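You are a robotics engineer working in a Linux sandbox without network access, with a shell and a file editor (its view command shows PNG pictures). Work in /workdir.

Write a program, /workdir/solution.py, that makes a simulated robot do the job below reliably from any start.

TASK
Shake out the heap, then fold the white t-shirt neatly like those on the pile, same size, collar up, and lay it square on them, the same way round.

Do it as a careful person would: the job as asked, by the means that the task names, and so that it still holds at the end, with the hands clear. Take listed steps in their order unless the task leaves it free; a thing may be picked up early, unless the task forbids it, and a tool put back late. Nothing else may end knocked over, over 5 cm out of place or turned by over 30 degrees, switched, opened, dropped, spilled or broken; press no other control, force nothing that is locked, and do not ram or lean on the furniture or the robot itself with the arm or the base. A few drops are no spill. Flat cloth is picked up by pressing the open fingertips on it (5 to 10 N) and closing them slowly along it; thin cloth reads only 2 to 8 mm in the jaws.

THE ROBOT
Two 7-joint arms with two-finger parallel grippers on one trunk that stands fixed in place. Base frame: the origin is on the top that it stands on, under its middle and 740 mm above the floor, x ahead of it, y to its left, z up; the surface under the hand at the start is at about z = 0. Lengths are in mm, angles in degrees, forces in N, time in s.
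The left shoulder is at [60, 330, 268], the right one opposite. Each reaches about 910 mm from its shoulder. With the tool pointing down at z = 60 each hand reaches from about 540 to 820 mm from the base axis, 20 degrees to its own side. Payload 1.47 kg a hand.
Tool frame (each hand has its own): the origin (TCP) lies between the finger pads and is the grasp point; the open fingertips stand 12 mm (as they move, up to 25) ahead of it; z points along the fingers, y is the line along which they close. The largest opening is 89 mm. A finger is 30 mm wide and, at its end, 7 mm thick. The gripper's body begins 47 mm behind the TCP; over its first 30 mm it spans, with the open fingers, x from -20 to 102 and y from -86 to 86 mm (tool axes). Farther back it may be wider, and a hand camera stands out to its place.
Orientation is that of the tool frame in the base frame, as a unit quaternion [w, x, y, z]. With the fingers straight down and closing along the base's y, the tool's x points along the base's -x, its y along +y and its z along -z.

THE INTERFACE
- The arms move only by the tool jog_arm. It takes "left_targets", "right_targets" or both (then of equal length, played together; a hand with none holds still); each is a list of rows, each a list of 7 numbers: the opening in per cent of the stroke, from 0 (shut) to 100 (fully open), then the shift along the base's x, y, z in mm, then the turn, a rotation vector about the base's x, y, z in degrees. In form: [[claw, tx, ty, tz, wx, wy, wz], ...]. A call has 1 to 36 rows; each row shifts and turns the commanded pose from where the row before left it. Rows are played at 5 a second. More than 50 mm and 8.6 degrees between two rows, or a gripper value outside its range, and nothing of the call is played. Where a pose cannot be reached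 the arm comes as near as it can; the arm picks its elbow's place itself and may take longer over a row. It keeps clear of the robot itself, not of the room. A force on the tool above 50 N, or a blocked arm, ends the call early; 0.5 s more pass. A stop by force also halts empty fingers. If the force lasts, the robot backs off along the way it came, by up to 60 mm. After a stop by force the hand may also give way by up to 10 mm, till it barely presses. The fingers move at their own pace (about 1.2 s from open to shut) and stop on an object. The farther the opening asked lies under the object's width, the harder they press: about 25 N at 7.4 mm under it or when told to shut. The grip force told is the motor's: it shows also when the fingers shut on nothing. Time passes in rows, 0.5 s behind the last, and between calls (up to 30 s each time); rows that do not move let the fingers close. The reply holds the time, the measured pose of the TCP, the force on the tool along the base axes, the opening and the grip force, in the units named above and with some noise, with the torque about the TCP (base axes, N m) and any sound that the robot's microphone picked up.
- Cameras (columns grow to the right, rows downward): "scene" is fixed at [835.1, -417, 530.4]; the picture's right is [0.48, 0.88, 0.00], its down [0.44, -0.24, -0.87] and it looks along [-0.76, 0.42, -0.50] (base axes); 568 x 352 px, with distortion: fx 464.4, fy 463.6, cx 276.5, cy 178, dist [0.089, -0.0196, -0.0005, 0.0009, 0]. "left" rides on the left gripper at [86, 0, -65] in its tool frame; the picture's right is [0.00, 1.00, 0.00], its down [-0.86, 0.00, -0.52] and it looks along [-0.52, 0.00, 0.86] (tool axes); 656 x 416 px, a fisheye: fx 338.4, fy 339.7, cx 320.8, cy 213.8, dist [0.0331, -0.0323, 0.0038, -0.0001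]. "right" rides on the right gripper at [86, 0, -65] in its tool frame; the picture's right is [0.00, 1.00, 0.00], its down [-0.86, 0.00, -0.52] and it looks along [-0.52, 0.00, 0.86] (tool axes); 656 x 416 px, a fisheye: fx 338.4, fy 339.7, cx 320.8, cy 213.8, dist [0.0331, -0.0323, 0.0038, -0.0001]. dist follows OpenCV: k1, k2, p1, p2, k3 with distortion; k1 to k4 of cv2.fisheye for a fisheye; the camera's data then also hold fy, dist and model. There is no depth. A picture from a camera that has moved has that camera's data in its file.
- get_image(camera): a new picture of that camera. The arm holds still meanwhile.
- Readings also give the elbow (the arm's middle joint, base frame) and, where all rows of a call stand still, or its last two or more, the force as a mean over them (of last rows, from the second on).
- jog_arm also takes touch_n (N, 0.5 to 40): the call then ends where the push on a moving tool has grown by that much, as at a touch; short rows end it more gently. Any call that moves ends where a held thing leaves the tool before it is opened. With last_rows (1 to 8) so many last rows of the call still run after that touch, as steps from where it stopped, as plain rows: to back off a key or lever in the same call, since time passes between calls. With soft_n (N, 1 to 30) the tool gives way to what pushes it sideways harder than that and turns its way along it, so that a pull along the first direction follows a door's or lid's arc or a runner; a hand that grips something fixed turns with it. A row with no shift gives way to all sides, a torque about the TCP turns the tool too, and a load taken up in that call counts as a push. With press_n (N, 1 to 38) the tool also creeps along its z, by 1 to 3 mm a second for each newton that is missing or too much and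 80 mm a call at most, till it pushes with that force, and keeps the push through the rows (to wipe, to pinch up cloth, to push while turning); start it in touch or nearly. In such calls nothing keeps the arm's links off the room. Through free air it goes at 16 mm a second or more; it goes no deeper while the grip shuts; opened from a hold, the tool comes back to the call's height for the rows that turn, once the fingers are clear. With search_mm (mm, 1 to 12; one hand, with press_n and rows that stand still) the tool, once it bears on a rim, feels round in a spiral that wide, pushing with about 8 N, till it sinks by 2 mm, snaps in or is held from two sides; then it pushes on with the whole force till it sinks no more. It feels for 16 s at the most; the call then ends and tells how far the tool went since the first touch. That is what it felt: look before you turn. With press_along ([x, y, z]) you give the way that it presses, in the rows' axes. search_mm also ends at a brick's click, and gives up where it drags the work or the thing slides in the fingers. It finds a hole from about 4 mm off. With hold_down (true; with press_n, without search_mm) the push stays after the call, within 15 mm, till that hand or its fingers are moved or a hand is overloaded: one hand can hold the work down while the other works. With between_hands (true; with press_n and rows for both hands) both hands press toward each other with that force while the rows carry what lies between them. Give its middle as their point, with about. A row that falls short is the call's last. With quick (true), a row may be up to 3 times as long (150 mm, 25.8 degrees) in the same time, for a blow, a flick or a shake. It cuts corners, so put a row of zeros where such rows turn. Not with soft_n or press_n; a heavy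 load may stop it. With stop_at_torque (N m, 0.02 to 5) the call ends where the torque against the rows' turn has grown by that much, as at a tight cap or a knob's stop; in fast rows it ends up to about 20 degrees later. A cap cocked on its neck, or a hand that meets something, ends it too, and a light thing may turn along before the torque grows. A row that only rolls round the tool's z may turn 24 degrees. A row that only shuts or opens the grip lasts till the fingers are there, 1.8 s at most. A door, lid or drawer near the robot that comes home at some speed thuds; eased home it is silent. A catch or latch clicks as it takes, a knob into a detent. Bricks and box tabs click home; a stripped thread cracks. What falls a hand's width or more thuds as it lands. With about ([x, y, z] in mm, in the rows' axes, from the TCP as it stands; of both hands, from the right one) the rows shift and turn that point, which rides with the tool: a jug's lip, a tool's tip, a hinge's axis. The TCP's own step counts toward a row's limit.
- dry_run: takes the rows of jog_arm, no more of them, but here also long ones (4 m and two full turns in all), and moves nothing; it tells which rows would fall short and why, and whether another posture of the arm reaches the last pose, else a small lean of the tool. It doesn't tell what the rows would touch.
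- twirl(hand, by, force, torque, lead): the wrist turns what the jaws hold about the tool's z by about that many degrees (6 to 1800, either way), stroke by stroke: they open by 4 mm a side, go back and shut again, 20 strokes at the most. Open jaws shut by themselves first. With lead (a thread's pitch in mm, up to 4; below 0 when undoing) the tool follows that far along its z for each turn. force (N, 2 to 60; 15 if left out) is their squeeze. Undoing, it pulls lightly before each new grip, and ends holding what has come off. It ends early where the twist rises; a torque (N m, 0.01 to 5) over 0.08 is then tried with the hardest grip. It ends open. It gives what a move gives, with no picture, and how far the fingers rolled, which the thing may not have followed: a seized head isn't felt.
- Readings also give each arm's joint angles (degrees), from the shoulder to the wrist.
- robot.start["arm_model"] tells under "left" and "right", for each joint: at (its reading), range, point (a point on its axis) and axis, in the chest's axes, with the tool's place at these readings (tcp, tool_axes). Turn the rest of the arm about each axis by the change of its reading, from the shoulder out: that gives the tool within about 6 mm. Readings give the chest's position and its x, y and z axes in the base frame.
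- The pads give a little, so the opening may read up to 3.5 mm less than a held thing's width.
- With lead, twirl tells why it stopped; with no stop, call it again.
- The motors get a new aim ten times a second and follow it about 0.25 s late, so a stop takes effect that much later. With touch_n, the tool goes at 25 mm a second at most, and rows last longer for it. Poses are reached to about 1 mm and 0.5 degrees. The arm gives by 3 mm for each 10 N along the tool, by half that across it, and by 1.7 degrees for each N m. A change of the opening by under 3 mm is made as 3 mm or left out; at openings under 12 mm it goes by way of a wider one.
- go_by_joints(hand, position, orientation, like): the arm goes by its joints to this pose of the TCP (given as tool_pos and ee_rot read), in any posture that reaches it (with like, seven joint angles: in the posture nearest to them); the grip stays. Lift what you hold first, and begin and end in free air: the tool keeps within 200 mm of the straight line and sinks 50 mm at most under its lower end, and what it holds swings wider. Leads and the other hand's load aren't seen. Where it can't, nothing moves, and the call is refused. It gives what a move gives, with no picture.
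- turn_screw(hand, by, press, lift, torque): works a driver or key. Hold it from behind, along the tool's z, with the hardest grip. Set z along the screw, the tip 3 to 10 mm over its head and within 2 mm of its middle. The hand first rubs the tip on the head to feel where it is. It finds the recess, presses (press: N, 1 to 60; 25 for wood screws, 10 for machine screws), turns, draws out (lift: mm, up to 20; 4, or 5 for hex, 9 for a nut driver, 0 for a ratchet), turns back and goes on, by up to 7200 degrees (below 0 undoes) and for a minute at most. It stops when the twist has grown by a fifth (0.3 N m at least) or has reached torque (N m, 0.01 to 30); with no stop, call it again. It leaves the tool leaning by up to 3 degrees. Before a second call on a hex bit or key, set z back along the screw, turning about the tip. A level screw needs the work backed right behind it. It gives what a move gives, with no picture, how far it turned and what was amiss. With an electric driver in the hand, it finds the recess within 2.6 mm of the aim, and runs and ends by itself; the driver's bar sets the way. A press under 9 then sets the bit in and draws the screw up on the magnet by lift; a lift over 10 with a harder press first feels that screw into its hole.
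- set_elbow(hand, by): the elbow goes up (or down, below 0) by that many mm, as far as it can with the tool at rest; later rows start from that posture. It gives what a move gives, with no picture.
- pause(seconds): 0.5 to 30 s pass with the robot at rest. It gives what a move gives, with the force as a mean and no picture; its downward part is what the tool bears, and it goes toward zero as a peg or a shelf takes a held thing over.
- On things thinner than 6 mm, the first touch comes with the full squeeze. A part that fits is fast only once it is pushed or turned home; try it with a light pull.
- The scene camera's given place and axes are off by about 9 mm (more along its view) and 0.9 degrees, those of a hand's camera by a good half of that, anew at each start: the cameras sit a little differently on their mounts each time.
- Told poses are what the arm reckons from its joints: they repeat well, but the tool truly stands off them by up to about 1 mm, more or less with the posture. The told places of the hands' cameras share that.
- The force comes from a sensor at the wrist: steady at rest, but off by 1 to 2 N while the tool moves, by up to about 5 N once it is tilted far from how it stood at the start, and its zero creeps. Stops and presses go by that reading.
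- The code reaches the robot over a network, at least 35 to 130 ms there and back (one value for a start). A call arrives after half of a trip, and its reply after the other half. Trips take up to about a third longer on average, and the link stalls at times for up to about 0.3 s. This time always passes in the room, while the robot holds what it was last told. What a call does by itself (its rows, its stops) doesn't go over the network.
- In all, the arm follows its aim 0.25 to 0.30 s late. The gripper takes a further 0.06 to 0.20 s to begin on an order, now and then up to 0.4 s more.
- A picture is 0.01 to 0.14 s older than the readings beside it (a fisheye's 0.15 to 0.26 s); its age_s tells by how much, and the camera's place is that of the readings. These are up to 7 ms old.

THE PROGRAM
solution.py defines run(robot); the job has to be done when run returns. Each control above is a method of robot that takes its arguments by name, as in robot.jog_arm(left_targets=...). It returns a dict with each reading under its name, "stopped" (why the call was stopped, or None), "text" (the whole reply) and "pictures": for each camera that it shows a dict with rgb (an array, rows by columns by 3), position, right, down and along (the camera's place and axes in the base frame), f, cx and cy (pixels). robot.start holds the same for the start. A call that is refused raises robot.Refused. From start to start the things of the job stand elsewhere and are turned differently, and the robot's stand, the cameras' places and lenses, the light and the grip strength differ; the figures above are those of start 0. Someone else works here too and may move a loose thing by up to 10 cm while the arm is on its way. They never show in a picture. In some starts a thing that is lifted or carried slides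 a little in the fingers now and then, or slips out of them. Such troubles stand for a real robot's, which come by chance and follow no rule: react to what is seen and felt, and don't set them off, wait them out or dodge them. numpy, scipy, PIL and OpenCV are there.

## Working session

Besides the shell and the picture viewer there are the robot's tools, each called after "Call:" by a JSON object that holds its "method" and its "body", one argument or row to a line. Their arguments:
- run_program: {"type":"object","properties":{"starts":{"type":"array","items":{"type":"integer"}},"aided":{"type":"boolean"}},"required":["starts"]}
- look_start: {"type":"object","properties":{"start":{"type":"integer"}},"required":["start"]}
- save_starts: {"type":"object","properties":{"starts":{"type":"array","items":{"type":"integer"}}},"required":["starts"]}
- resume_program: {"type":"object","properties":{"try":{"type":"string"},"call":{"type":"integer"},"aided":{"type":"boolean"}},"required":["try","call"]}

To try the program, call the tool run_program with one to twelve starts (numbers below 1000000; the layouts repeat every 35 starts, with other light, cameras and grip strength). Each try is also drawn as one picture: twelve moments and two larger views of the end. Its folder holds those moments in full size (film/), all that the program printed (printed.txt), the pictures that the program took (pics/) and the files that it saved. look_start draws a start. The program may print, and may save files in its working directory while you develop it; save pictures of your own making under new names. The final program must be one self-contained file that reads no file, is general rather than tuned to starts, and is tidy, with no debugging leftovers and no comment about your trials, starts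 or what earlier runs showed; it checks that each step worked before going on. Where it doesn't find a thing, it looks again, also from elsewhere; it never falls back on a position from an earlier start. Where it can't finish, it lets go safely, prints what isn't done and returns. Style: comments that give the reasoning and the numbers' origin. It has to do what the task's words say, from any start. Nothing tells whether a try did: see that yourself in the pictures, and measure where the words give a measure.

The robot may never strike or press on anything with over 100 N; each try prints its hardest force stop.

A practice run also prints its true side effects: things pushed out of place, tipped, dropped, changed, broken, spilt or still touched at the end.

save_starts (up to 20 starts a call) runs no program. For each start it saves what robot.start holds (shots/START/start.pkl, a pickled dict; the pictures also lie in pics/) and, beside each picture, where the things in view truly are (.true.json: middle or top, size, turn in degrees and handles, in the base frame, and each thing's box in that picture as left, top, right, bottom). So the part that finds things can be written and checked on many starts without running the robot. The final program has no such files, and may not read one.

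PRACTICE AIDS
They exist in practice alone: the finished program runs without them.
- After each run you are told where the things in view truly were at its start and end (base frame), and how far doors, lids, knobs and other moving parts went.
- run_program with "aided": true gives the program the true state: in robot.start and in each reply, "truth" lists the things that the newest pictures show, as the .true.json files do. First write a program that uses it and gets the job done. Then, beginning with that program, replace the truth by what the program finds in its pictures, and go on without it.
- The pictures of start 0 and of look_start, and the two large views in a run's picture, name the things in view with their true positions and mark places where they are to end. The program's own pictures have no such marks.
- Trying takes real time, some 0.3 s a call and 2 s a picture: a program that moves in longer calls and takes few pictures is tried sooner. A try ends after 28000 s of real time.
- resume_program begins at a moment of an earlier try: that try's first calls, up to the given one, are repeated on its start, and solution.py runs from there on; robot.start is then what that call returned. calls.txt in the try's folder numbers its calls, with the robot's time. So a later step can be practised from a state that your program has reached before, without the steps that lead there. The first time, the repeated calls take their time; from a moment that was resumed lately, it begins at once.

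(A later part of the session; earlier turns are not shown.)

```bash
cd /workdir; cat src/30_room.py src/35_cloth.py
```

```text
# ---------------------------------------------------------------- the table and what stands on it
PILE_TOP = 40.0     # two folded shirts; the cameras' fit and a touch before laying refine it


def table_outline(shots):
    """The table is the even, colourless ground; wall and floor are both warmer in tint."""
    found = np.zeros_like(MIDDLE)
    for shot in shots:
        table = MIDDLE
        for _ in range(2):      # the second pass takes the table's colour from all of it
            view = Map(shot, 0, table)
            even = np.abs(cv2.GaussianBlur(view.warmth, (0, 0), 2)) < 0.085
            parts = patches(opened(view.seen & even & (np.abs(view.light) < 0.3), 14))
            if not parts:
                raise Trouble("the table is not to be seen")
            table = max(parts, key=lambda part: (part & MIDDLE).sum())
        found |= table
    return cv2.approxPolyDP(hull(GRID[found]).astype(np.float32), 8, True)[:, 0].astype(float)


class Pile:
    """The top shirt of the pile: its frame lies at its middle, with v toward the collar."""

    def __init__(self, frame, width, length, ink, light):
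        self.frame, self.width, self.length, self.ink, self.light = frame, width, length, ink, light
        self.hand = min(HANDS, key=lambda hand: norm(frame.origin - SHOULDER[hand][:2]))

    def corners(self, margin=0.0):
        return self.frame.at(np.array([-1, 1, 1, -1]) * (self.width / 2 + margin),
                             np.array([-1, -1, 1, 1]) * (self.length / 2 + margin))


def print_dots(shot, near):
    """Middles of the dots of the pile's print, which is expected about `near`."""
    colour, seen = shot.from_above(PILE_TOP)
    area = norm(GRID - near) < 85
    if seen[area].mean() < 0.6:
        return np.zeros((0, 2))
    blueness = colour[..., 2] - colour[..., 0]
    blueness -= np.median(blueness[area & seen])
    dots = []
    for dot in patches((blueness > 0.22) & area & seen, 30):
        wider = ndi.binary_dilation(dot, iterations=2)
        if (area & seen)[wider].all():          # a dot that is cut off has no true middle
            weight = np.maximum(blueness - 0.1, 0) * wider
            dots.append(np.tensordot(weight, GRID, 2) / weight.sum())
    return np.reshape(dots, (-1, 2))


def find_pile(view, table):
    """An evenly grey rectangle with a blue print; the print lies toward the folded end."""
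    inked = ndi.binary_dilation(view.blue, iterations=3)
    for dot in patches(view.blue & table, 200):
        if dot.sum() * CELL ** 2 > 2500:        # that is the basket
            continue
        around = (norm(GRID - GRID[dot].mean(0)) < 60) & view.seen & ~inked
        if around.sum() < 1000:
            continue
        low, level, high = np.percentile(view.light[around], [20, 50, 80])
        if level < 0.12 or high - low > 0.15:   # bare table, or the folds of the heap
            continue
        cloth = view.seen & (view.light > level / 2) & (view.light < level + 0.2)
        cloth = ndi.binary_closing(cloth | (inked & (norm(GRID - GRID[dot].mean(0)) < 70)), iterations=3)
        for top in patches(opened(ndi.binary_fill_holes(cloth), 14), 30000):
            _, sides, turn = cv2.minAreaRect(outline(top).astype(np.float32))
            if not (top & dot).any() or top.sum() * CELL ** 2 < 0.85 * sides[0] * sides[1]:
                continue
            middle, ink = GRID[top].mean(0), GRID[top & view.blue].mean(0)
            to_collar = angle_of(middle - ink)
            frame, width, length = squared(top, Frame(middle, to_collar + wrap(turn - to_collar, 90)))
            if max(width, length) < 330:
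                return Pile(frame, width, length, ink, level)
    return None


def pile_under(view, white, pile):
    """The pile's frame where the white shirt covers most of it: the nearest to the known one
    that takes in all the grey that shows, and nothing of the table."""
    near = view.seen & (depth_in(white) < -6) & (norm(GRID - pile.frame.origin) < 300)
    grey = GRID[opened(near & (np.abs(view.light - pile.light) < 0.09) & (view.warmth < 0.12), 6)]
    bare = GRID[opened(near & (np.abs(view.light) < pile.light / 3), 6)]

    def moved(values):
        return Frame(pile.frame.origin + values[:2], pile.frame.angle + values[2])

    def misfit(values):
        out = [np.maximum(np.abs(u) - pile.width / 2, np.abs(v) - pile.length / 2)
               for u, v in map(moved(values).of, (grey, bare))]
        return np.concatenate([np.maximum(out[0] - 3, 0), np.maximum(-out[1] - 3, 0), values * [1, 1, 3]])

    # Shadows and the pile's sides blur its edge by up to 12 mm; only a wide strip beyond that counts.
    say('  under', int((misfit(np.zeros(3)) > 9).sum() * CELL ** 2))
    if (misfit(np.zeros(3)) > 9).sum() * CELL ** 2 < 1200:
        return pile.frame
    return moved(least_squares(misfit, np.zeros(3), loss="soft_l1", f_scale=5).x)


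def extent(mask, frame, stations, across=True):
    """Where the mask begins and ends, along u at these v (or along v at these u)."""
    run = np.arange(-600, 600.0)
    grid = (run[None], np.asarray(stations, float)[:, None])
    inside = sample(mask, frame.at(*(grid if across else grid[::-1]))) > 0.5
    met = np.where(inside.any(1), 0, np.nan)
    return met + run[inside.argmax(1)], met + run[::-1][inside[:, ::-1].argmax(1)]


def squared(mask, frame, reach=70):
    """Centres a frame on a roughly rectangular mask and turns it to its long sides."""
    stations = np.arange(-reach, reach + 1, 5.0)
    for _ in range(2):
        middle = np.mean(extent(mask, frame, stations), 0)
        met = np.isfinite(middle)
        slope, shift = np.polyfit(stations[met], middle[met], 1)
        start, end = (np.nanmedian(k) for k in extent(mask, frame, stations, across=False))
        frame = Frame(frame.at(shift, (start + end) / 2), frame.angle + np.degrees(np.arctan(slope)))
    left, right = extent(mask, frame, stations)
    return frame, np.nanmedian(right - left), end - start


def camera_mount(sightings):
    """Fits a hand camera's true place to its sightings of the print's dots, [(shot, dots)].

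    The told place is off by some 5 mm and 0.5 degrees, which makes 12 mm on the table. With
    the true one, the dots come out at the same points from wherever they are seen. Gives None
    if they don't, as when the pile was moved meanwhile."""
    first = sightings[0][1]
    start = np.column_stack([first, np.full(len(first), PILE_TOP)])
    rays = []
    for shot, dots in sightings:
        shifted = dots - dots.mean(0) + first.mean(0)
        matched = dots[norm(first[:, None] - shifted).argmin(1)]
        rays.append(unit((np.column_stack([matched, start[:, 2]]) - shot.place) @ shot.axes.T))

    def misfit(values):
        mount, rise, shifts = values[:6], values[6], values[7:].reshape(-1, 2)
        points = start + np.column_stack([shifts, np.full(len(start), rise)])
        errors = [mount / [4, 4, 9, 0.5, 0.5, 0.5], [rise / 10]]
        for (shot, _), ray in zip(sightings, rays):
            place, axes = shot.camera(mount)
            errors.append((unit((points - place) @ axes.T) - ray).ravel() / 0.002)  # 0.7 pixels
        return np.concatenate(errors)

    fit = least_squares(misfit, np.zeros(7 + first.size))
    FITS.append(fit)
    return fit.x[:6] if np.abs(fit.fun[7:]).max() < 4 else None


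FITS = []


class Room:
    """The table, the walls at its edges, the basket and the pile."""

    def __init__(self, shots):
        corners = table_outline(shots)
        self.table = painted(corners)
        self.on_table = depth_in(self.table)
        views = [Map(shot, 0, self.table) for shot in shots]
        self.walls = [wall for a, b in zip(corners, np.roll(corners, -1, 0))
                      for wall in self.wall_at(a, b, corners.mean(0), views)]
        # Nothing is known of the room behind the table, so that is shunned like a wall.
        self.walls.append((way(180), max(-corners[:, 0].min(), 115)))       # 115: the robot's own feet
        # The basket's rim is displaced outward in these maps, so its patch covers all of it.
        basket = np.zeros_like(self.table)
        for view in views:
            for patch in patches(opened(view.blue & (self.on_table > -40), 10), 5000):
                basket |= painted(hull(GRID[patch]))
        self.off_basket = -depth_in(basket) if basket.any() else np.full(basket.shape, 999.0)
        self.off_pile = np.full(basket.shape, 999.0)
        self.pile = self.off_tall = self.free = self.airy = self.workable = None
        self.places = self.stations = self.landings = None      # see Job.plan_ahead
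        self.shunned = []       # poses at which a move or a pinch has failed

    @staticmethod
    def wall_at(a, b, middle, views):
        """A wall at a long edge of the table shows as a light, slightly warm strip beyond it.

        The floor is much warmer (0.38 and up), and what lies below the table is darker."""
        outward = way(angle_of(b - a) + 90)
        outward *= np.sign((a - middle) @ outward)
        if norm(b - a) < 250 or max(SHOULDER[hand][:2] @ outward for hand in HANDS) > a @ outward - 160:
            return []           # the arms could not work with a wall that near
        beyond = np.linspace(a, b, 40)[:, None] + np.arange(20, 90, 10)[:, None] * outward
        seen, warmth, light = np.array([[sample(layer, beyond) for layer in (view.seen, view.warmth, view.light)]
                                        for view in views]).swapaxes(0, 1)
        shown = (seen > 0.5) & (warmth > 0.1)       # not so where the arms or the basket hide the edge
        if shown.any(0).mean() < 0.35 or np.median(warmth[shown]) > 0.34 or np.median(light[shown]) < -0.08:
            return []
        return [(outward, a @ outward - 10)]        # switches stand out from it

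    def set_pile(self, pile):
        """Notes the pile, and with it how much room there is (mm) at each point of the table."""
        self.pile = pile
        self.off_pile = -depth_in(painted(pile.corners(8)))
        reach = [norm(GRID - SHOULDER[hand][:2]) for hand in HANDS]
        self.off_tall = np.minimum.reduce([reach[0] - 65, reach[1] - 65, norm(GRID) - MAST_RADIUS,
                                           self.gap(GRID, 0 * reach[0])])
        # Where cloth may lie: a little of it may reach past an open edge.
        self.free = np.minimum.reduce([self.on_table + 45, self.off_pile, self.off_tall])
        # Where it may hang: over the table, in case it slips out.
        self.airy = np.minimum(self.on_table + 30, self.off_tall)
        # Where it can be pinched: an upright hand needs 70 mm round it, 100 mm next to a
        # shoulder, and reaches 715 mm.
        nearer = np.minimum(*reach)
        self.workable = np.minimum.reduce([self.on_table - 5, self.off_pile - 15, self.off_tall - 70,
                                           nearer - 165, 715 - nearer, GRID[..., 0] - 60])

    def gap(self, flat, height):
        """Distance of points from the walls and the basket (100 mm high)."""
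        basket = np.hypot(np.maximum(sample(self.off_basket, flat), 0), np.maximum(height - 100, 0))
        return np.minimum.reduce([basket] + [offset - flat @ outward for outward, offset in self.walls])

    def over_pile(self, flat, height):
        return np.hypot(np.maximum(sample(self.off_pile, flat), 0), np.maximum(height - PILE_TOP, 0))


# ---------------------------------------------------------------- the white shirt
# One half of the spread shirt, u across it and v from the hem toward the collar, as measured
# in pictures: hem corner, armpit, the two ends of the cuff, shoulder, neck.
HALF_SHIRT = np.array([[176, 0], [176, 280], [215, 295], [215, 385], [150, 437], [55, 478]], float)
SHIRT = np.vstack([HALF_SHIRT, HALF_SHIRT[::-1] * [-1, 1]])
HALF_BODY, SHIRT_LENGTH = 176.0, 478.0


class Cloth:
    """The white shirt's outline, as it lies on the table."""

    def __init__(self, view, room, stacked=False):
        self.view, self.room = view, room
        # The pile's top is seen beyond its foot; there, only what is whiter than it counts.
        pile = room.pile.corners(8)
        on_pile = painted(hull([*pile, *self.projected(pile, PILE_TOP, view.height)]))
        allowed = view.seen & (room.on_table > -30) & (room.off_tall > 0)
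        bright = view.light > np.where(on_pile | stacked, room.pile.light + 0.14, 0.22)
        white = opened(allowed & bright & (view.warmth < 0.25), 3)
        blue = view.blue & allowed & (stacked | ~on_pile)
        parts = patches(ndi.binary_closing(white | blue, iterations=3), 6000)
        if not parts:
            raise Trouble("the white shirt is not to be seen")
        self.mask = ndi.binary_fill_holes(parts[0])
        self.points, self.edge = GRID[self.mask], outline(self.mask)
        self.middle, self.depth = self.points.mean(0), depth_in(self.mask)
        self.ink = GRID[blue & (self.depth > 2)]
        self.whole = view.seen[(self.depth < 0) & (self.depth > -6)].mean() > 0.97

    def projected(self, points, height, onto):
        """Where the camera's rays through points at one height meet another height."""
        camera = self.view.shot.place
        return camera[:2] + (points - camera[:2]) * (camera[2] - onto) / (camera[2] - height)

    def outward(self, point):
        """The direction in which the outline points at one of its points."""
        return angle_of(point - self.points[norm(self.points - point) < 55].mean(0))

    def farthest(self, direction):
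        """The outline's outermost point in a direction; of a blunt end, its middle."""
        reach = self.edge @ way(direction)
        close = self.edge[(reach > reach.max() - 4) & (norm(self.edge - self.edge[reach.argmax()]) < 50)]
        return self.edge[norm(self.edge - close.mean(0)).argmin()]

    def tips(self):
        """The parts that stick out, the most pointed and farthest out first."""
        found = []
        for point in (self.farthest(direction) for direction in range(0, 360, 15)):
            filled = (norm(self.points - point) < 55).sum() * CELL ** 2 / (np.pi * 55 ** 2)
            # On the side turned from the camera, a heap's top is seen beyond its foot.
            averted = max(0, (point - self.view.shot.place[:2]) @ way(self.outward(point)))
            found.append((norm(point - self.middle) - 200 * filled - 0.1 * averted, point))
        tips = []
        for _, point in sorted(found, key=lambda item: -item[0]):
            if all(norm(point - other) > 45 for other in tips):
                tips.append(point)
        return tips

    def spot(self, tip, inset=14.0):
        """Where and along which direction to pinch a tip."""
        direction = self.outward(tip)
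        point, ground = tip - inset * way(direction), 0.0
        raised_point = self.projected(point, self.view.height, PILE_TOP + 10)
        if sample(self.room.off_pile, raised_point) < 0:
            point, ground = raised_point, PILE_TOP + 10
        return Spot(point, direction, ground, (0, -30, 30, 90))

    def side(self, frame, side, stations):
        """How far the outline lies to one side (1 or -1) of a frame's v axis, at these v."""
        return side * extent(self.mask, frame, stations)[(side + 1) // 2]

    def ends(self, frame, stations):
        """The v at which the outline begins and ends, at these u."""
        return extent(self.mask, frame, stations, across=False)

    def along_sides(self, shirt, sides, last):
        """The frame, turned and shifted to the mean line of these sides from the hem up to
        v = `last`; and how far they stray from that line, as rows of u."""
        stations = np.arange(25, last, 15.0)
        for _ in range(3):
            edges = np.array([side * self.side(shirt, side, stations) for side in sides])
            met = np.isfinite(edges).all(0)
            if met.sum() < 8:
                raise Trouble("the shirt is not where it was left")
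            slope, shift = np.polyfit(stations[met], edges.mean(0)[met], 1)
            start = np.nanmedian(self.ends(shirt, shift - 100 * np.mean(sides) + np.arange(-60, 61, 10))[0])
            shirt = Frame(shirt.at(shift + slope * start, start), shirt.angle + np.degrees(np.arctan(slope)))
        return shirt, edges

    def neck(self, shirt):
        """The point midway between the collar's tips, which stand out from the shoulders."""
        u, v = shirt.of(self.edge)
        tips = [np.argmax(np.where(np.abs(side * u - 55) < 42, v + 0.2 * side * u, -np.inf)) for side in (1, -1)]
        return self.edge[tips].mean(0)

    def lies_flat(self, shirt):
        """Whether hem, sides and neck lie where a spread shirt has them, and the shoulders as
        far out as they will show; sleeves may lie as they like, since they are folded in."""
        half = np.vstack([np.linspace(*pair, 8) for pair in (
            ([10, 0], [160, 0]), ([HALF_BODY, 15], [HALF_BODY, 255]), ([110, 454], HALF_SHIRT[-1]))])
        off = np.abs(sample(self.depth, shirt.at(half[:, 0] * [[1], [-1]], half[:, 1])))
        say('   flat?', float(np.percentile(off, 90)), float(off.max()), float(shirt.of(self.edge)[1].max()))
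        return np.percentile(off, 90) < 13 and off.max() < 20 and shirt.of(self.edge)[1].max() < SHIRT_LENGTH + 22

    def hem_spots(self, shirt):
        """The hem's corners, to be pinched across the hem, just inside both edges."""
        spots = []
        for side in (1, -1):
            near = self.edge[norm(self.edge - shirt.at(side * HALF_BODY, 0)) < 90]
            u, v = shirt.of(near[np.argmax(near @ (side * shirt.side - shirt.along))])
            u = side * (np.fmin(self.side(shirt, side, [v + 25])[0], abs(u) + 10) - 17)
            spots.append(Spot(shirt.at(u, np.fmax(self.ends(shirt, [u - 8 * side])[0][0], v - 10) + 4), shirt.angle))
        return spots


def find_hem(cloth):
    """The end of the cloth that looks most like the hem: a straight edge and two square sides.

    Gives its frame (origin at the hem's middle, v into the shirt) and the share of those
    three edges that the outline follows."""
    across, up = np.linspace(-0.9, 0.9, 21), np.arange(15, 211, 15.0)

    def edges(half):
        return np.concatenate([across * half, 0 * up + half, 0 * up - half]), np.concatenate([0 * across, up, up])

    def misfit(values):
        return sample(cloth.depth, Frame(values[:2], values[2]).at(*edges(values[3])))

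    guesses = []
    shifts = np.stack(np.meshgrid(np.arange(-96, 97, 12.0), np.arange(-6, 80, 12.0)), -1).reshape(-1, 2)
    for angle in range(0, 360, 5):
        frame = Frame(cloth.middle, angle)
        origins = frame.at(shifts[:, 0], frame.of(cloth.edge)[1].min() + shifts[:, 1])
        off = sample(cloth.depth, origins[:, None] + Frame([0, 0], angle).at(*edges(HALF_BODY - 5)))
        cost = np.minimum(np.abs(off), 30).mean(1)
        guesses.append((cost.min(), angle, origins[cost.argmin()]))
    found = []
    for _, angle, origin in sorted(guesses, key=lambda guess: guess[0]):
        if len(found) < 4 and all(abs(wrap(angle - other.angle)) > 40 for other, _ in found):
            # Soft pleats make the body narrower, by up to 30 mm; it is never much wider.
            fit = least_squares(misfit, [*origin, angle, HALF_BODY - 5], loss="cauchy", f_scale=6,
                                bounds=([-np.inf] * 3 + [HALF_BODY - 15], [np.inf] * 3 + [HALF_BODY + 4])).x
            found.append((Frame(fit[:2], fit[2]), np.mean(np.exp(-(misfit(fit) / 14) ** 2))))
    return max(found, key=lambda hem: hem[1])


class Folded:
    """The measures of the folded shirt. Its frame lies at its middle, with v toward the collar;
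    unless that direction is given, it is told from the print, which lies toward the fold."""

    def __init__(self, cloth, angle=None):
        if angle is None:
            if len(cloth.ink) < 100:
                raise Trouble("the front of the shirt is not on top")
            angle = angle_of(cloth.middle - cloth.ink.mean(0))
            angle += wrap(cv2.minAreaRect(cloth.edge.astype(np.float32))[2] - angle, 90)
        self.cloth = cloth
        self.frame, self.width, self.length = squared(cloth.mask, Frame(cloth.middle, angle))
        self.ends = cloth.ends(self.frame, np.array([1, -1]) * (self.width / 2 - 30))[1]
        u, v = self.frame.of(cloth.edge)
        self.sticking_out = max(np.abs(u).max() - self.width / 2, np.abs(v).max() - self.length / 2)
        self.filled = len(cloth.points) * CELL ** 2 / (np.ptp(u) * np.ptp(v))
        say('  folded', self.frame.origin, self.frame.angle, self.width, self.length, 'ends', self.ends, 'out', self.sticking_out, 'fill', self.filled, 'ink', len(cloth.ink), np.array(self.frame.of(cloth.ink.mean(0))) if len(cloth.ink) else '', 'widths', np.diff(extent(cloth.mask, self.frame, np.arange(-100, 101, 25)), axis=0))

    def faults(self, pile, slack=0):
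        """What keeps it from being folded neatly, like the pile's shirts.

        Those bulge some 15 mm beyond the size that their edges give, so the sizes that are
        within 25 mm of both lie mostly above that."""
        checks = {"its size is off": max(abs(self.width - pile.width - 6), abs(self.length - pile.length - 8)) < 17 + slack,
                  "something sticks out": self.sticking_out < 17,
                  "it is not square": self.filled > 0.82,
                  "its front is not in the middle": abs(self.frame.of(self.cloth.ink.mean(0))[0]) < 25}
        return [fault for fault, fine in checks.items() if not fine]

    def off_edges(self, pile):
        """How far it is from the pile's four edges, at the worst."""
        u, v = pile.frame.of(self.cloth.edge)
        off = np.array([u.max(), -u.min(), v.max(), -v.min()]) - np.repeat([pile.width, pile.length], 2) / 2 - 6
        say('  off', off, 'turn', wrap(self.frame.angle - pile.frame.angle), np.array(pile.frame.of(self.frame.origin)))
        return np.abs(off).max()
```

```bash
cd /workdir; cat src/40_model.py src/50_arms.py
```

```text
# ---------------------------------------------------------------- the arms, as a model
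# A pose is [x, y, z, yaw, lean_x, lean_y]. At yaw 0 the jaws close along y and the camera
# sits on the -x side; the lean tips the fingers toward +x and +y by so many degrees.
# The hand leans about its fingertips, so x, y, z is the TCP's place only while it is upright.

SHOULDER = {"left": np.array([60.0, 330.0, 268.0]), "right": np.array([60.0, -330.0, 268.0])}
# Link lengths from robot.start["arm_model"]: shoulder to elbow, elbow to wrist, and from
# the wrist along and across the tool to the TCP. The wrist's roll axis stands 12.7 degrees
# off the line from the elbow.
UPPER_ARM, FOREARM, TOOL_ALONG, TOOL_ACROSS, FOREARM_KINK = 297.7, 351.2, 247.0, 76.0, 12.7
TIPS = 22.0                     # from the TCP to where the fingertips hold cloth
WRIST_RANGE = (150.0, 635.0)    # from the shoulder; the joints end at about 130 and 649
ROLL_RANGE = 160.0              # the last joint ends at 175
MAST_RADIUS = 40.0              # the post between the arms
# Balls that cover an arm. Those of the two long links are given along the link and toward
# the outside of the elbow's bend, those of the hand in the tool's axes; the last is the radius.
UPPER_BALLS = np.array([[100, 18, 62], [205, 37, 52], [UPPER_ARM, 0, 62]])
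FOREARM_BALLS = np.array([[70, 55, 50], [165, 42, 48], [260, 20, 48], [FOREARM, 0, 54]])
HAND_BALLS = np.array([[0, 0, -247, 50], [0, 0, -190, 46], [0, 0, -140, 46],    # flange, force sensor
                       [0, 36, -85, 42], [0, -36, -85, 42], [90, 0, -78, 36],   # body, camera
                       [0, 18, -5, 24], [0, -18, -5, 24]], float)               # half-open fingers
BALL_RADII = np.concatenate([balls[:, -1] for balls in (UPPER_BALLS, FOREARM_BALLS, HAND_BALLS)])
ARM_BALLS = len(UPPER_BALLS) + len(FOREARM_BALLS)
# How far apart the balls of the two arms must stay; the robot keeps wider of an upper arm.
BALLS_APART = np.add.outer(*[BALL_RADII + 30 * (np.arange(len(BALL_RADII)) < 2)] * 2)


def rotation(pose):
    pose = np.asarray(pose, float)
    zero = np.zeros_like(pose[..., 0])
    lean = Rotation.from_rotvec(np.stack([pose[..., 5], -pose[..., 4], zero], -1), degrees=True)
    yaw = Rotation.from_rotvec(np.stack([zero, zero, pose[..., 3]], -1), degrees=True)
    return lean * yaw * Rotation.from_quat([0, 1, 0, 0])


def tcp_at(poses):
    return poses[..., :3] - TIPS * (rotation(poses).apply([0, 0, 1]) + [0, 0, 1])


def heading(hand, point):
    return angle_of(np.asarray(point)[..., :2] - SHOULDER[hand][:2])


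def pose_of(hand, place, turned):
    """The inverse of `rotation`, for a TCP at this place."""
    tool = turned.apply([0, 0, 1])
    lean = unit(tool[:2]) * np.degrees(np.arccos(np.clip(-tool[2], -1, 1)))
    yaw = -angle_of((rotation([0, 0, 0, 0, *lean]).inv() * turned).apply([1, 0, 0]))
    middle = heading(hand, place - TOOL_ALONG * tool) + 180
    return np.array([*(place + TIPS * (tool + [0, 0, 1])), middle + wrap(yaw - middle), *lean])


def turn_between(first, second, axis):
    return np.degrees(np.arctan2(np.sum(np.cross(first, second) * axis, 1), np.sum(first * second, 1)))


def elbow_up(hand, poses):
    """Elbow and wrist for each pose when the elbow is at its highest, and the reach to spare."""
    camera_side, _, tool = rotation(poses).as_matrix().transpose(2, 0, 1)
    flange = tcp_at(poses) - TOOL_ALONG * tool - SHOULDER[hand]
    out = unit(flange * [1, 1, 0])
    side = np.cross(out, [0, 0, 1])
    across = unit(np.cross(side, tool))
    for _ in range(2):          # the wrist's offset turns with the forearm, so go round twice
        wrist = flange - TOOL_ACROSS * across
        span, along = norm(wrist), unit(wrist)
        foot = np.clip((span ** 2 + UPPER_ARM ** 2 - FOREARM ** 2) / (2 * span), -UPPER_ARM, UPPER_ARM)
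        rise = np.sqrt(UPPER_ARM ** 2 - foot ** 2)
        elbow = foot[:, None] * along + rise[:, None] * unit(np.cross(side, along))
        forearm = unit(wrist - elbow)
        roll_axis = forearm - np.tan(np.radians(FOREARM_KINK)) * np.cross(side, forearm)
        across = unit(unit(roll_axis - np.sum(roll_axis * tool, 1)[:, None] * tool) + 0.5 * across)
    roll = poses[:, 3] - 180 - angle_of(out)
    roll += wrap(turn_between(camera_side, across, tool) - roll)
    # The joints spin where the wrist is straight, or right over the shoulder.
    spare = np.minimum.reduce([span - WRIST_RANGE[0], WRIST_RANGE[1] - span, 3 * (ROLL_RANGE - np.abs(roll)),
                               3 * (turn_between(tool, roll_axis, side) - 12), np.sum(wrist * out, 1) - 80])
    return elbow + SHOULDER[hand], wrist + SHOULDER[hand], spare


def arm_balls(hand, poses, elbow, wrist):
    upper, fore = unit(elbow - SHOULDER[hand]), unit(wrist - elbow)
    hinge = unit(np.cross(upper, fore))
    return np.concatenate([
        SHOULDER[hand] + UPPER_BALLS[:, :2] @ np.stack([upper, np.cross(upper, hinge)], 1),
        elbow[:, None] + FOREARM_BALLS[:, :2] @ np.stack([fore, np.cross(fore, hinge)], 1),
        tcp_at(poses)[:, None] + HAND_BALLS[:, :3] @ rotation(poses).inv().as_matrix()], 1)


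def room_for(hand, poses, room, posture=None):
    """For each pose, the least gap (mm) of one arm to its own limits, the robot's fixed parts
    and the room; and its balls. The posture is (elbows, wrists, reach to spare)."""
    shape, poses = poses.shape[:-1], poses.reshape(-1, 6)
    elbow, wrist, spare = posture or elbow_up(hand, poses)
    balls = arm_balls(hand, poses, elbow, wrist)
    flat, height = balls[..., :2], balls[..., 2]
    gaps = [norm(flat) - MAST_RADIUS, room.gap(flat, height), room.over_pile(flat, height)]
    # The columns that carry the arms, with the margins that the robot itself keeps from them.
    own = np.hypot(norm(flat - SHOULDER[hand][:2]), np.maximum(height - SHOULDER[hand][2], 0)) - 68
    own[:, :ARM_BALLS] = np.inf         # the arm grows out of this one
    other = np.hypot(norm(flat - SHOULDER[OTHER[hand]][:2]), np.maximum(height - 380, 0))
    gaps += [own, other - np.interp(height, [100, 220], [68, 108])]
    gap = (np.minimum.reduce(gaps) - BALL_RADII).min(1)
    over_table = (height - BALL_RADII)[:, :-2].min(1)
    gap = np.minimum.reduce([gap, spare + 10, over_table])
    return gap.reshape(shape), balls.reshape(*shape, len(BALL_RADII), 3)


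def between(left, right):
    """The gap between two arms, given as their balls."""
    squares = ((left ** 2).sum(-1)[..., None] + (right ** 2).sum(-1)[..., None, :]
               - 2 * left @ np.swapaxes(right, -1, -2))
    return (np.sqrt(np.maximum(squares, 0)) - BALLS_APART).min((-2, -1))


def clearance(tracks, room, postures=None):
    """The least gap at each row of the hands' tracks; a track of one pose is a hand at rest."""
    gaps, balls = zip(*(room_for(hand, tracks[hand], room, postures and postures[hand]) for hand in HANDS))
    return np.minimum.reduce([between(*balls)] + [gap for gap in gaps if len(gap) > 1])


def eased(hand, poses, room):
    """The poses, leaning toward or away from the shoulder as little as gives the arm room."""
    eased_poses = np.array(poses, float)
    poses = eased_poses.reshape(-1, 6)
    tight = room_for(hand, poses, room)[0] < 20
    if tight.any():
        extra = np.arange(-54, 85, 6.0)
        tried = np.repeat(poses[tight, None], len(extra), 1)
        tried[..., 4:] += extra[:, None] * way(heading(hand, tried))
        worth = np.minimum(room_for(hand, tried, room)[0], 20) - 0.3 * np.abs(extra)
        poses[tight] = tried[np.arange(len(tried)), worth.argmax(1)]
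    return eased_poses


def yaws_for(hand, point, closing):
    """The hand's yaws that close the jaws along this direction."""
    middle = heading(hand, point) + 180
    off = wrap(closing - 90 - middle, 180)
    return [middle + k for k in (off, off - np.copysign(180, off)) if abs(k) < ROLL_RANGE]


def tracks_through(start, stops, step=46.0):
    """Rows for both hands from their start poses through the stops ({hand: pose} each)."""
    now = {hand: np.array(start[hand], float) for hand in HANDS}
    tracks = {hand: [now[hand]] for hand in HANDS}
    moved = {hand for stop in stops for hand in stop}
    for stop in stops:
        change = {hand: np.asarray(stop.get(hand, now[hand]), float) - now[hand] for hand in moved}
        # a row may shift by 50 mm and turn by 8.6 degrees
        count = max(max(norm(d[:3]) / step, norm(d[3:]) / 7.5) for d in change.values())
        count = max(1, int(np.ceil(count)))
        for hand, d in change.items():
            tracks[hand] += [now[hand] + d * k / count for k in range(1, count + 1)]
            now[hand] = now[hand] + d
    return {hand: np.array(track) for hand, track in tracks.items()}


class Chain:
    """An arm's seven joints. It follows rows with the least motion of the joints, whereby its
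    elbow strays from the highest place, which the plans assume."""

    def __init__(self, hand, model):
        self.hand, chest = hand, SHOULDER[hand] * [0, 0, 1]
        self.at, self.limits = np.array(model["at"], float), np.array(model["range"], float)
        self.points, self.axes = model["point"] + chest, unit(np.array(model["axis"], float))
        self.tcp, self.tool = model["tcp"] + chest, np.transpose(model["tool_axes"])

    def placed(self, angles):
        """The joints' points and axes, the TCP and the tool's axes at these joint angles."""
        turn, shift, points, axes = np.eye(3), np.zeros(3), [], []
        for point, axis, angle in zip(self.points, self.axes, np.radians(angles - self.at)):
            points.append(turn @ point + shift)
            axes.append(turn @ axis)
            turn = turn @ cv2.Rodrigues(axis * angle)[0]
            shift = points[-1] - turn @ point
        return np.array(points), np.array(axes), turn @ self.tcp + shift, turn @ self.tool

    def toward(self, angles, pose, rounds=3, used=np.ones((7, 1))):
        """The nearest joint angles that reach a pose (Gauss-Newton; a radian counts as 200 mm)."""
        place, goal = tcp_at(pose), rotation(pose).as_matrix()
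        for _ in range(rounds):
            points, axes, tcp, tool = self.placed(angles)
            error = np.append(place - tcp, 200 * cv2.Rodrigues(goal @ tool.T)[0])
            effect = used * np.hstack([np.cross(axes, tcp - points), 200 * axes])
            change = np.degrees(effect @ np.linalg.solve(effect.T @ effect + 100 * np.eye(6), error))
            angles = angles + change * 20 / max(20, np.abs(change).max())
        return angles

    def posture(self, series):
        """The elbows, wrists and room to the joints' ends for a series of joint angles.

        A third joint at 35 degrees counts as no room left, since from there on it strays fast."""
        points = np.array([self.placed(angles)[0] for angles in series])
        to_end = np.minimum(series - self.limits[:, 0], self.limits[:, 1] - series).min(1)
        return points[:, 3], points[:, 5], np.minimum(3 * (to_end - 4), np.maximum(35 - np.abs(series[:, 2]), -10))

    def follow(self, angles, track):
        """The postures along a track of rows."""
        return self.posture(np.array(list(accumulate(track, self.toward, initial=angles))[1:]))

    def sweep(self, begin, end):
        """The poses and postures on the way from one set of joint angles to another."""
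        series = np.linspace(begin, end, 3 + int(np.abs((end - begin)[:6]).max() / 7 + abs(end[6] - begin[6]) / 30))
        poses = [pose_of(self.hand, tcp, Rotation.from_matrix(tool)) for *_, tcp, tool in map(self.placed, series)]
        return np.array(poses), self.posture(series)

    def angles_for(self, pose, third=0.0):
        """The joint angles for a pose, given the third; with none, the elbow is at its highest."""
        out, mirror = heading(self.hand, pose), np.sign(SHOULDER[self.hand][1])
        guess = np.array([-mirror * out, -20, third, 110, 0, 70, mirror * (pose[3] - 180 - out)])
        return self.toward(guess, pose, 15, 1 - np.eye(7)[:, [2]])


# ---------------------------------------------------------------- moving
VIEW = {"left": np.array([340.0, 190, 630, 180, 28, 0]), "right": np.array([340.0, -190, 630, 180, 28, 0])}
STILL = [0.0] * 6
FREE_AIR = 55.0     # a TCP this high has its fingertips over spread cloth


class Arms:
    """Plays planned poses as rows and keeps the newest readings."""

    def __init__(self, robot):
        self.robot, self.reading, self.room = robot, dict(robot.start), None
        self.claw = {hand: 100.0 for hand in HANDS}
        self.chains = {hand: Chain(hand, robot.start["arm_model"][hand]) for hand in HANDS}

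    def call(self, control, **arguments):
        reply = getattr(self.robot, control)(**arguments)
        self.reading.update(reply)
        return reply

    def pose(self, hand):
        return pose_of(hand, np.array(self.reading[hand + "_tool_pos"], float),
                       Rotation.from_quat(np.roll(self.reading[hand + "_ee_rot"], -1)))

    def poses(self):
        return {hand: self.pose(hand) for hand in HANDS}

    def angles(self, hand):
        return np.array(self.reading[hand + "_joint angles"], float)

    def force(self, hand):
        return np.array(self.reading[hand + "_contact_force"], float)

    def holds(self, hand, least=1.0):
        """Pinched cloth reads 2 to 8 mm, a bunch of it a little more."""
        return self.claw[hand] == 0 and least < self.reading[hand + "_width"] < 20

    def picture(self, hand):
        return self.call("get_image", camera=hand)["pictures"][hand]

    def jog(self, steps, **options):
        """Plays {hand: rows without the claw}."""
        for first in range(0, len(next(iter(steps.values()))), 36):
            targets = {hand + "_targets": [[float(k) for k in (self.claw[hand], *row)]
                                           for row in rows[first:first + 36]]
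                       for hand, rows in steps.items()}
            reply = self.call("jog_arm", **targets, **options)
            if "left the tool" in (reply["stopped"] or ""):
                raise Slipped("the shirt slipped out of a hand")
            if reply["stopped"] or "out of reach" in reply["text"]:
                raise Trouble(f"a move ended early ({reply['stopped'] or 'out of reach'})")

    def set_claws(self, hands, claw, **options):
        self.claw.update({hand: claw for hand in hands})
        self.jog({hand: [STILL] for hand in hands}, **options)

    def move(self, stops, step=46.0):
        """Goes through the stops by rows, halting to reset the elbows before they stray into anything.

        That takes free air, so the way back up from a low end is looked at as well."""
        moving, start, least = list(stops[-1]), self.poses(), 0
        rows = len(tracks_through(start, stops, step)[moving[0]]) - 1
        back_up = {hand: eased(hand, [*pose[:2], max(pose[2], HOVER), *pose[3:]], self.room) for hand, pose in stops[-1].items()}
        tracks = tracks_through(start, [*stops, back_up], step)
        while rows:
            wanted = np.minimum(clearance(tracks, self.room), 15) - 10
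            if least:
                self.reset_elbows(tracks, wanted)
            gaps = clearance(tracks, self.room, self.postures(tracks))
            tight = np.flatnonzero(gaps < wanted)
            halts = [k for k in range(least, rows) if all(tracks[hand][k, 2] > FREE_AIR for hand in moving)]
            count = max((k for k in halts if k < tight[0]), default=halts[0]) if halts and len(tight) else rows
            rows, least = rows - count, 2
            if gaps[:count + 1].min() < min(gaps[0], 0) - 20:
                raise Trouble("an arm would touch something")
            steps = {}
            for hand in moving:
                track, tracks[hand] = tracks[hand][:count + 1], tracks[hand][count:]
                steps[hand] = [[*(tcp_at(b) - tcp_at(a)), *(rotation(b) * rotation(a).inv()).as_rotvec(degrees=True)]
                               for a, b in zip(track, track[1:])]
            self.jog(steps)

    def postures(self, tracks):
        return {hand: self.chains[hand].follow(self.angles(hand), tracks[hand]) for hand in HANDS}

    def reset_elbows(self, tracks, wanted):
        """Swings the elbows to where the coming rows, most of all the next ones, get the wanted gaps."""
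        def lack(postures):
            return np.maximum(wanted - clearance(tracks, self.room, postures), 0) @ 0.85 ** np.arange(len(wanted))

        for hand in HANDS:
            chain, pose, postures = self.chains[hand], self.pose(hand), self.postures(tracks)
            lacks = {}
            for third in (0, -12, 12, -24, 24):
                angles = chain.angles_for(pose, third)
                swing, posture = chain.sweep(self.angles(hand), angles)
                lacks[third] = (lack({**postures, hand: chain.follow(angles, tracks[hand])})
                                - 2 * min(room_for(hand, swing, self.room, posture)[0].min(), 0))
            if pose[2] > FREE_AIR and min(lacks.values()) < 0.7 * lack(postures):
                with suppress(self.robot.Refused):
                    self.go_by_joints(hand, pose, min(lacks, key=lacks.get))

    def go_by_joints(self, hand, pose, third=0.0):
        reply = self.call("go_by_joints", hand=hand, position=tcp_at(pose).tolist(),
                          orientation=np.roll(rotation(pose).as_quat(), 1).tolist(),
                          like=self.chains[hand].angles_for(pose, third).tolist())
        if reply["stopped"]:
            raise Trouble(f"a move ended early ({reply['stopped']})")

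    def travel(self, goal):
        """Takes the hands through free air to {hand: pose}, where their elbows are on top."""
        refused = []
        for attempt in range(6):
            moves = route(self.chains, {hand: self.angles(hand) for hand in HANDS}, self.poses(), goal,
                          self.room, refused)
            try:
                for hand, pose in moves or []:
                    self.go_by_joints(hand, pose)
                if moves is not None:
                    return
            except self.robot.Refused:
                refused.append(np.append(self.pose(hand), pose))
            if moves is None or attempt % 2:
                self.back_off()
        raise Trouble("no clear way for the arms")

    def back_off(self):
        """Shifts each hand a little, level or upward, to where its arm has the most room."""
        shifts = np.array([[*(80 * way(a)), rise, 0, 0, 0] for a in range(0, 360, 30) for rise in (0, 60)])
        for hand in HANDS:
            poses = self.poses()
            ends = poses[hand] + shifts
            gaps = [clearance({**{other: pose[None] for other, pose in poses.items()},
                               hand: np.linspace(poses[hand], end, 4)}, self.room) for end in ends]
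            best = np.argmax([gap[1:].min() + gap[-1] for gap in gaps])
            if gaps[best][0] < min(gaps[best][-1], 60):
                with suppress(Trouble):
                    self.move([{hand: ends[best]}])

    def rise(self, hands):
        """Takes those of the hands that are low straight up, clear of the cloth."""
        low = {hand: pose for hand, pose in self.poses().items() if hand in hands and pose[2] < HOVER + 20}
        if low:
            self.move([{hand: eased(hand, [*pose[:2], max(pose[2] + 60, HOVER), *pose[3:]], self.room)
                        for hand, pose in low.items()}])

    def take_view_posture(self):
        """The arms start with the last joint at its end; this puts it in mid range."""
        for order in (HANDS, HANDS[::-1]):
            with suppress(self.robot.Refused):
                for hand in order:
                    self.go_by_joints(hand, VIEW[hand])
                return
        raise GiveUp("the arms cannot be raised for a look at the table")
```

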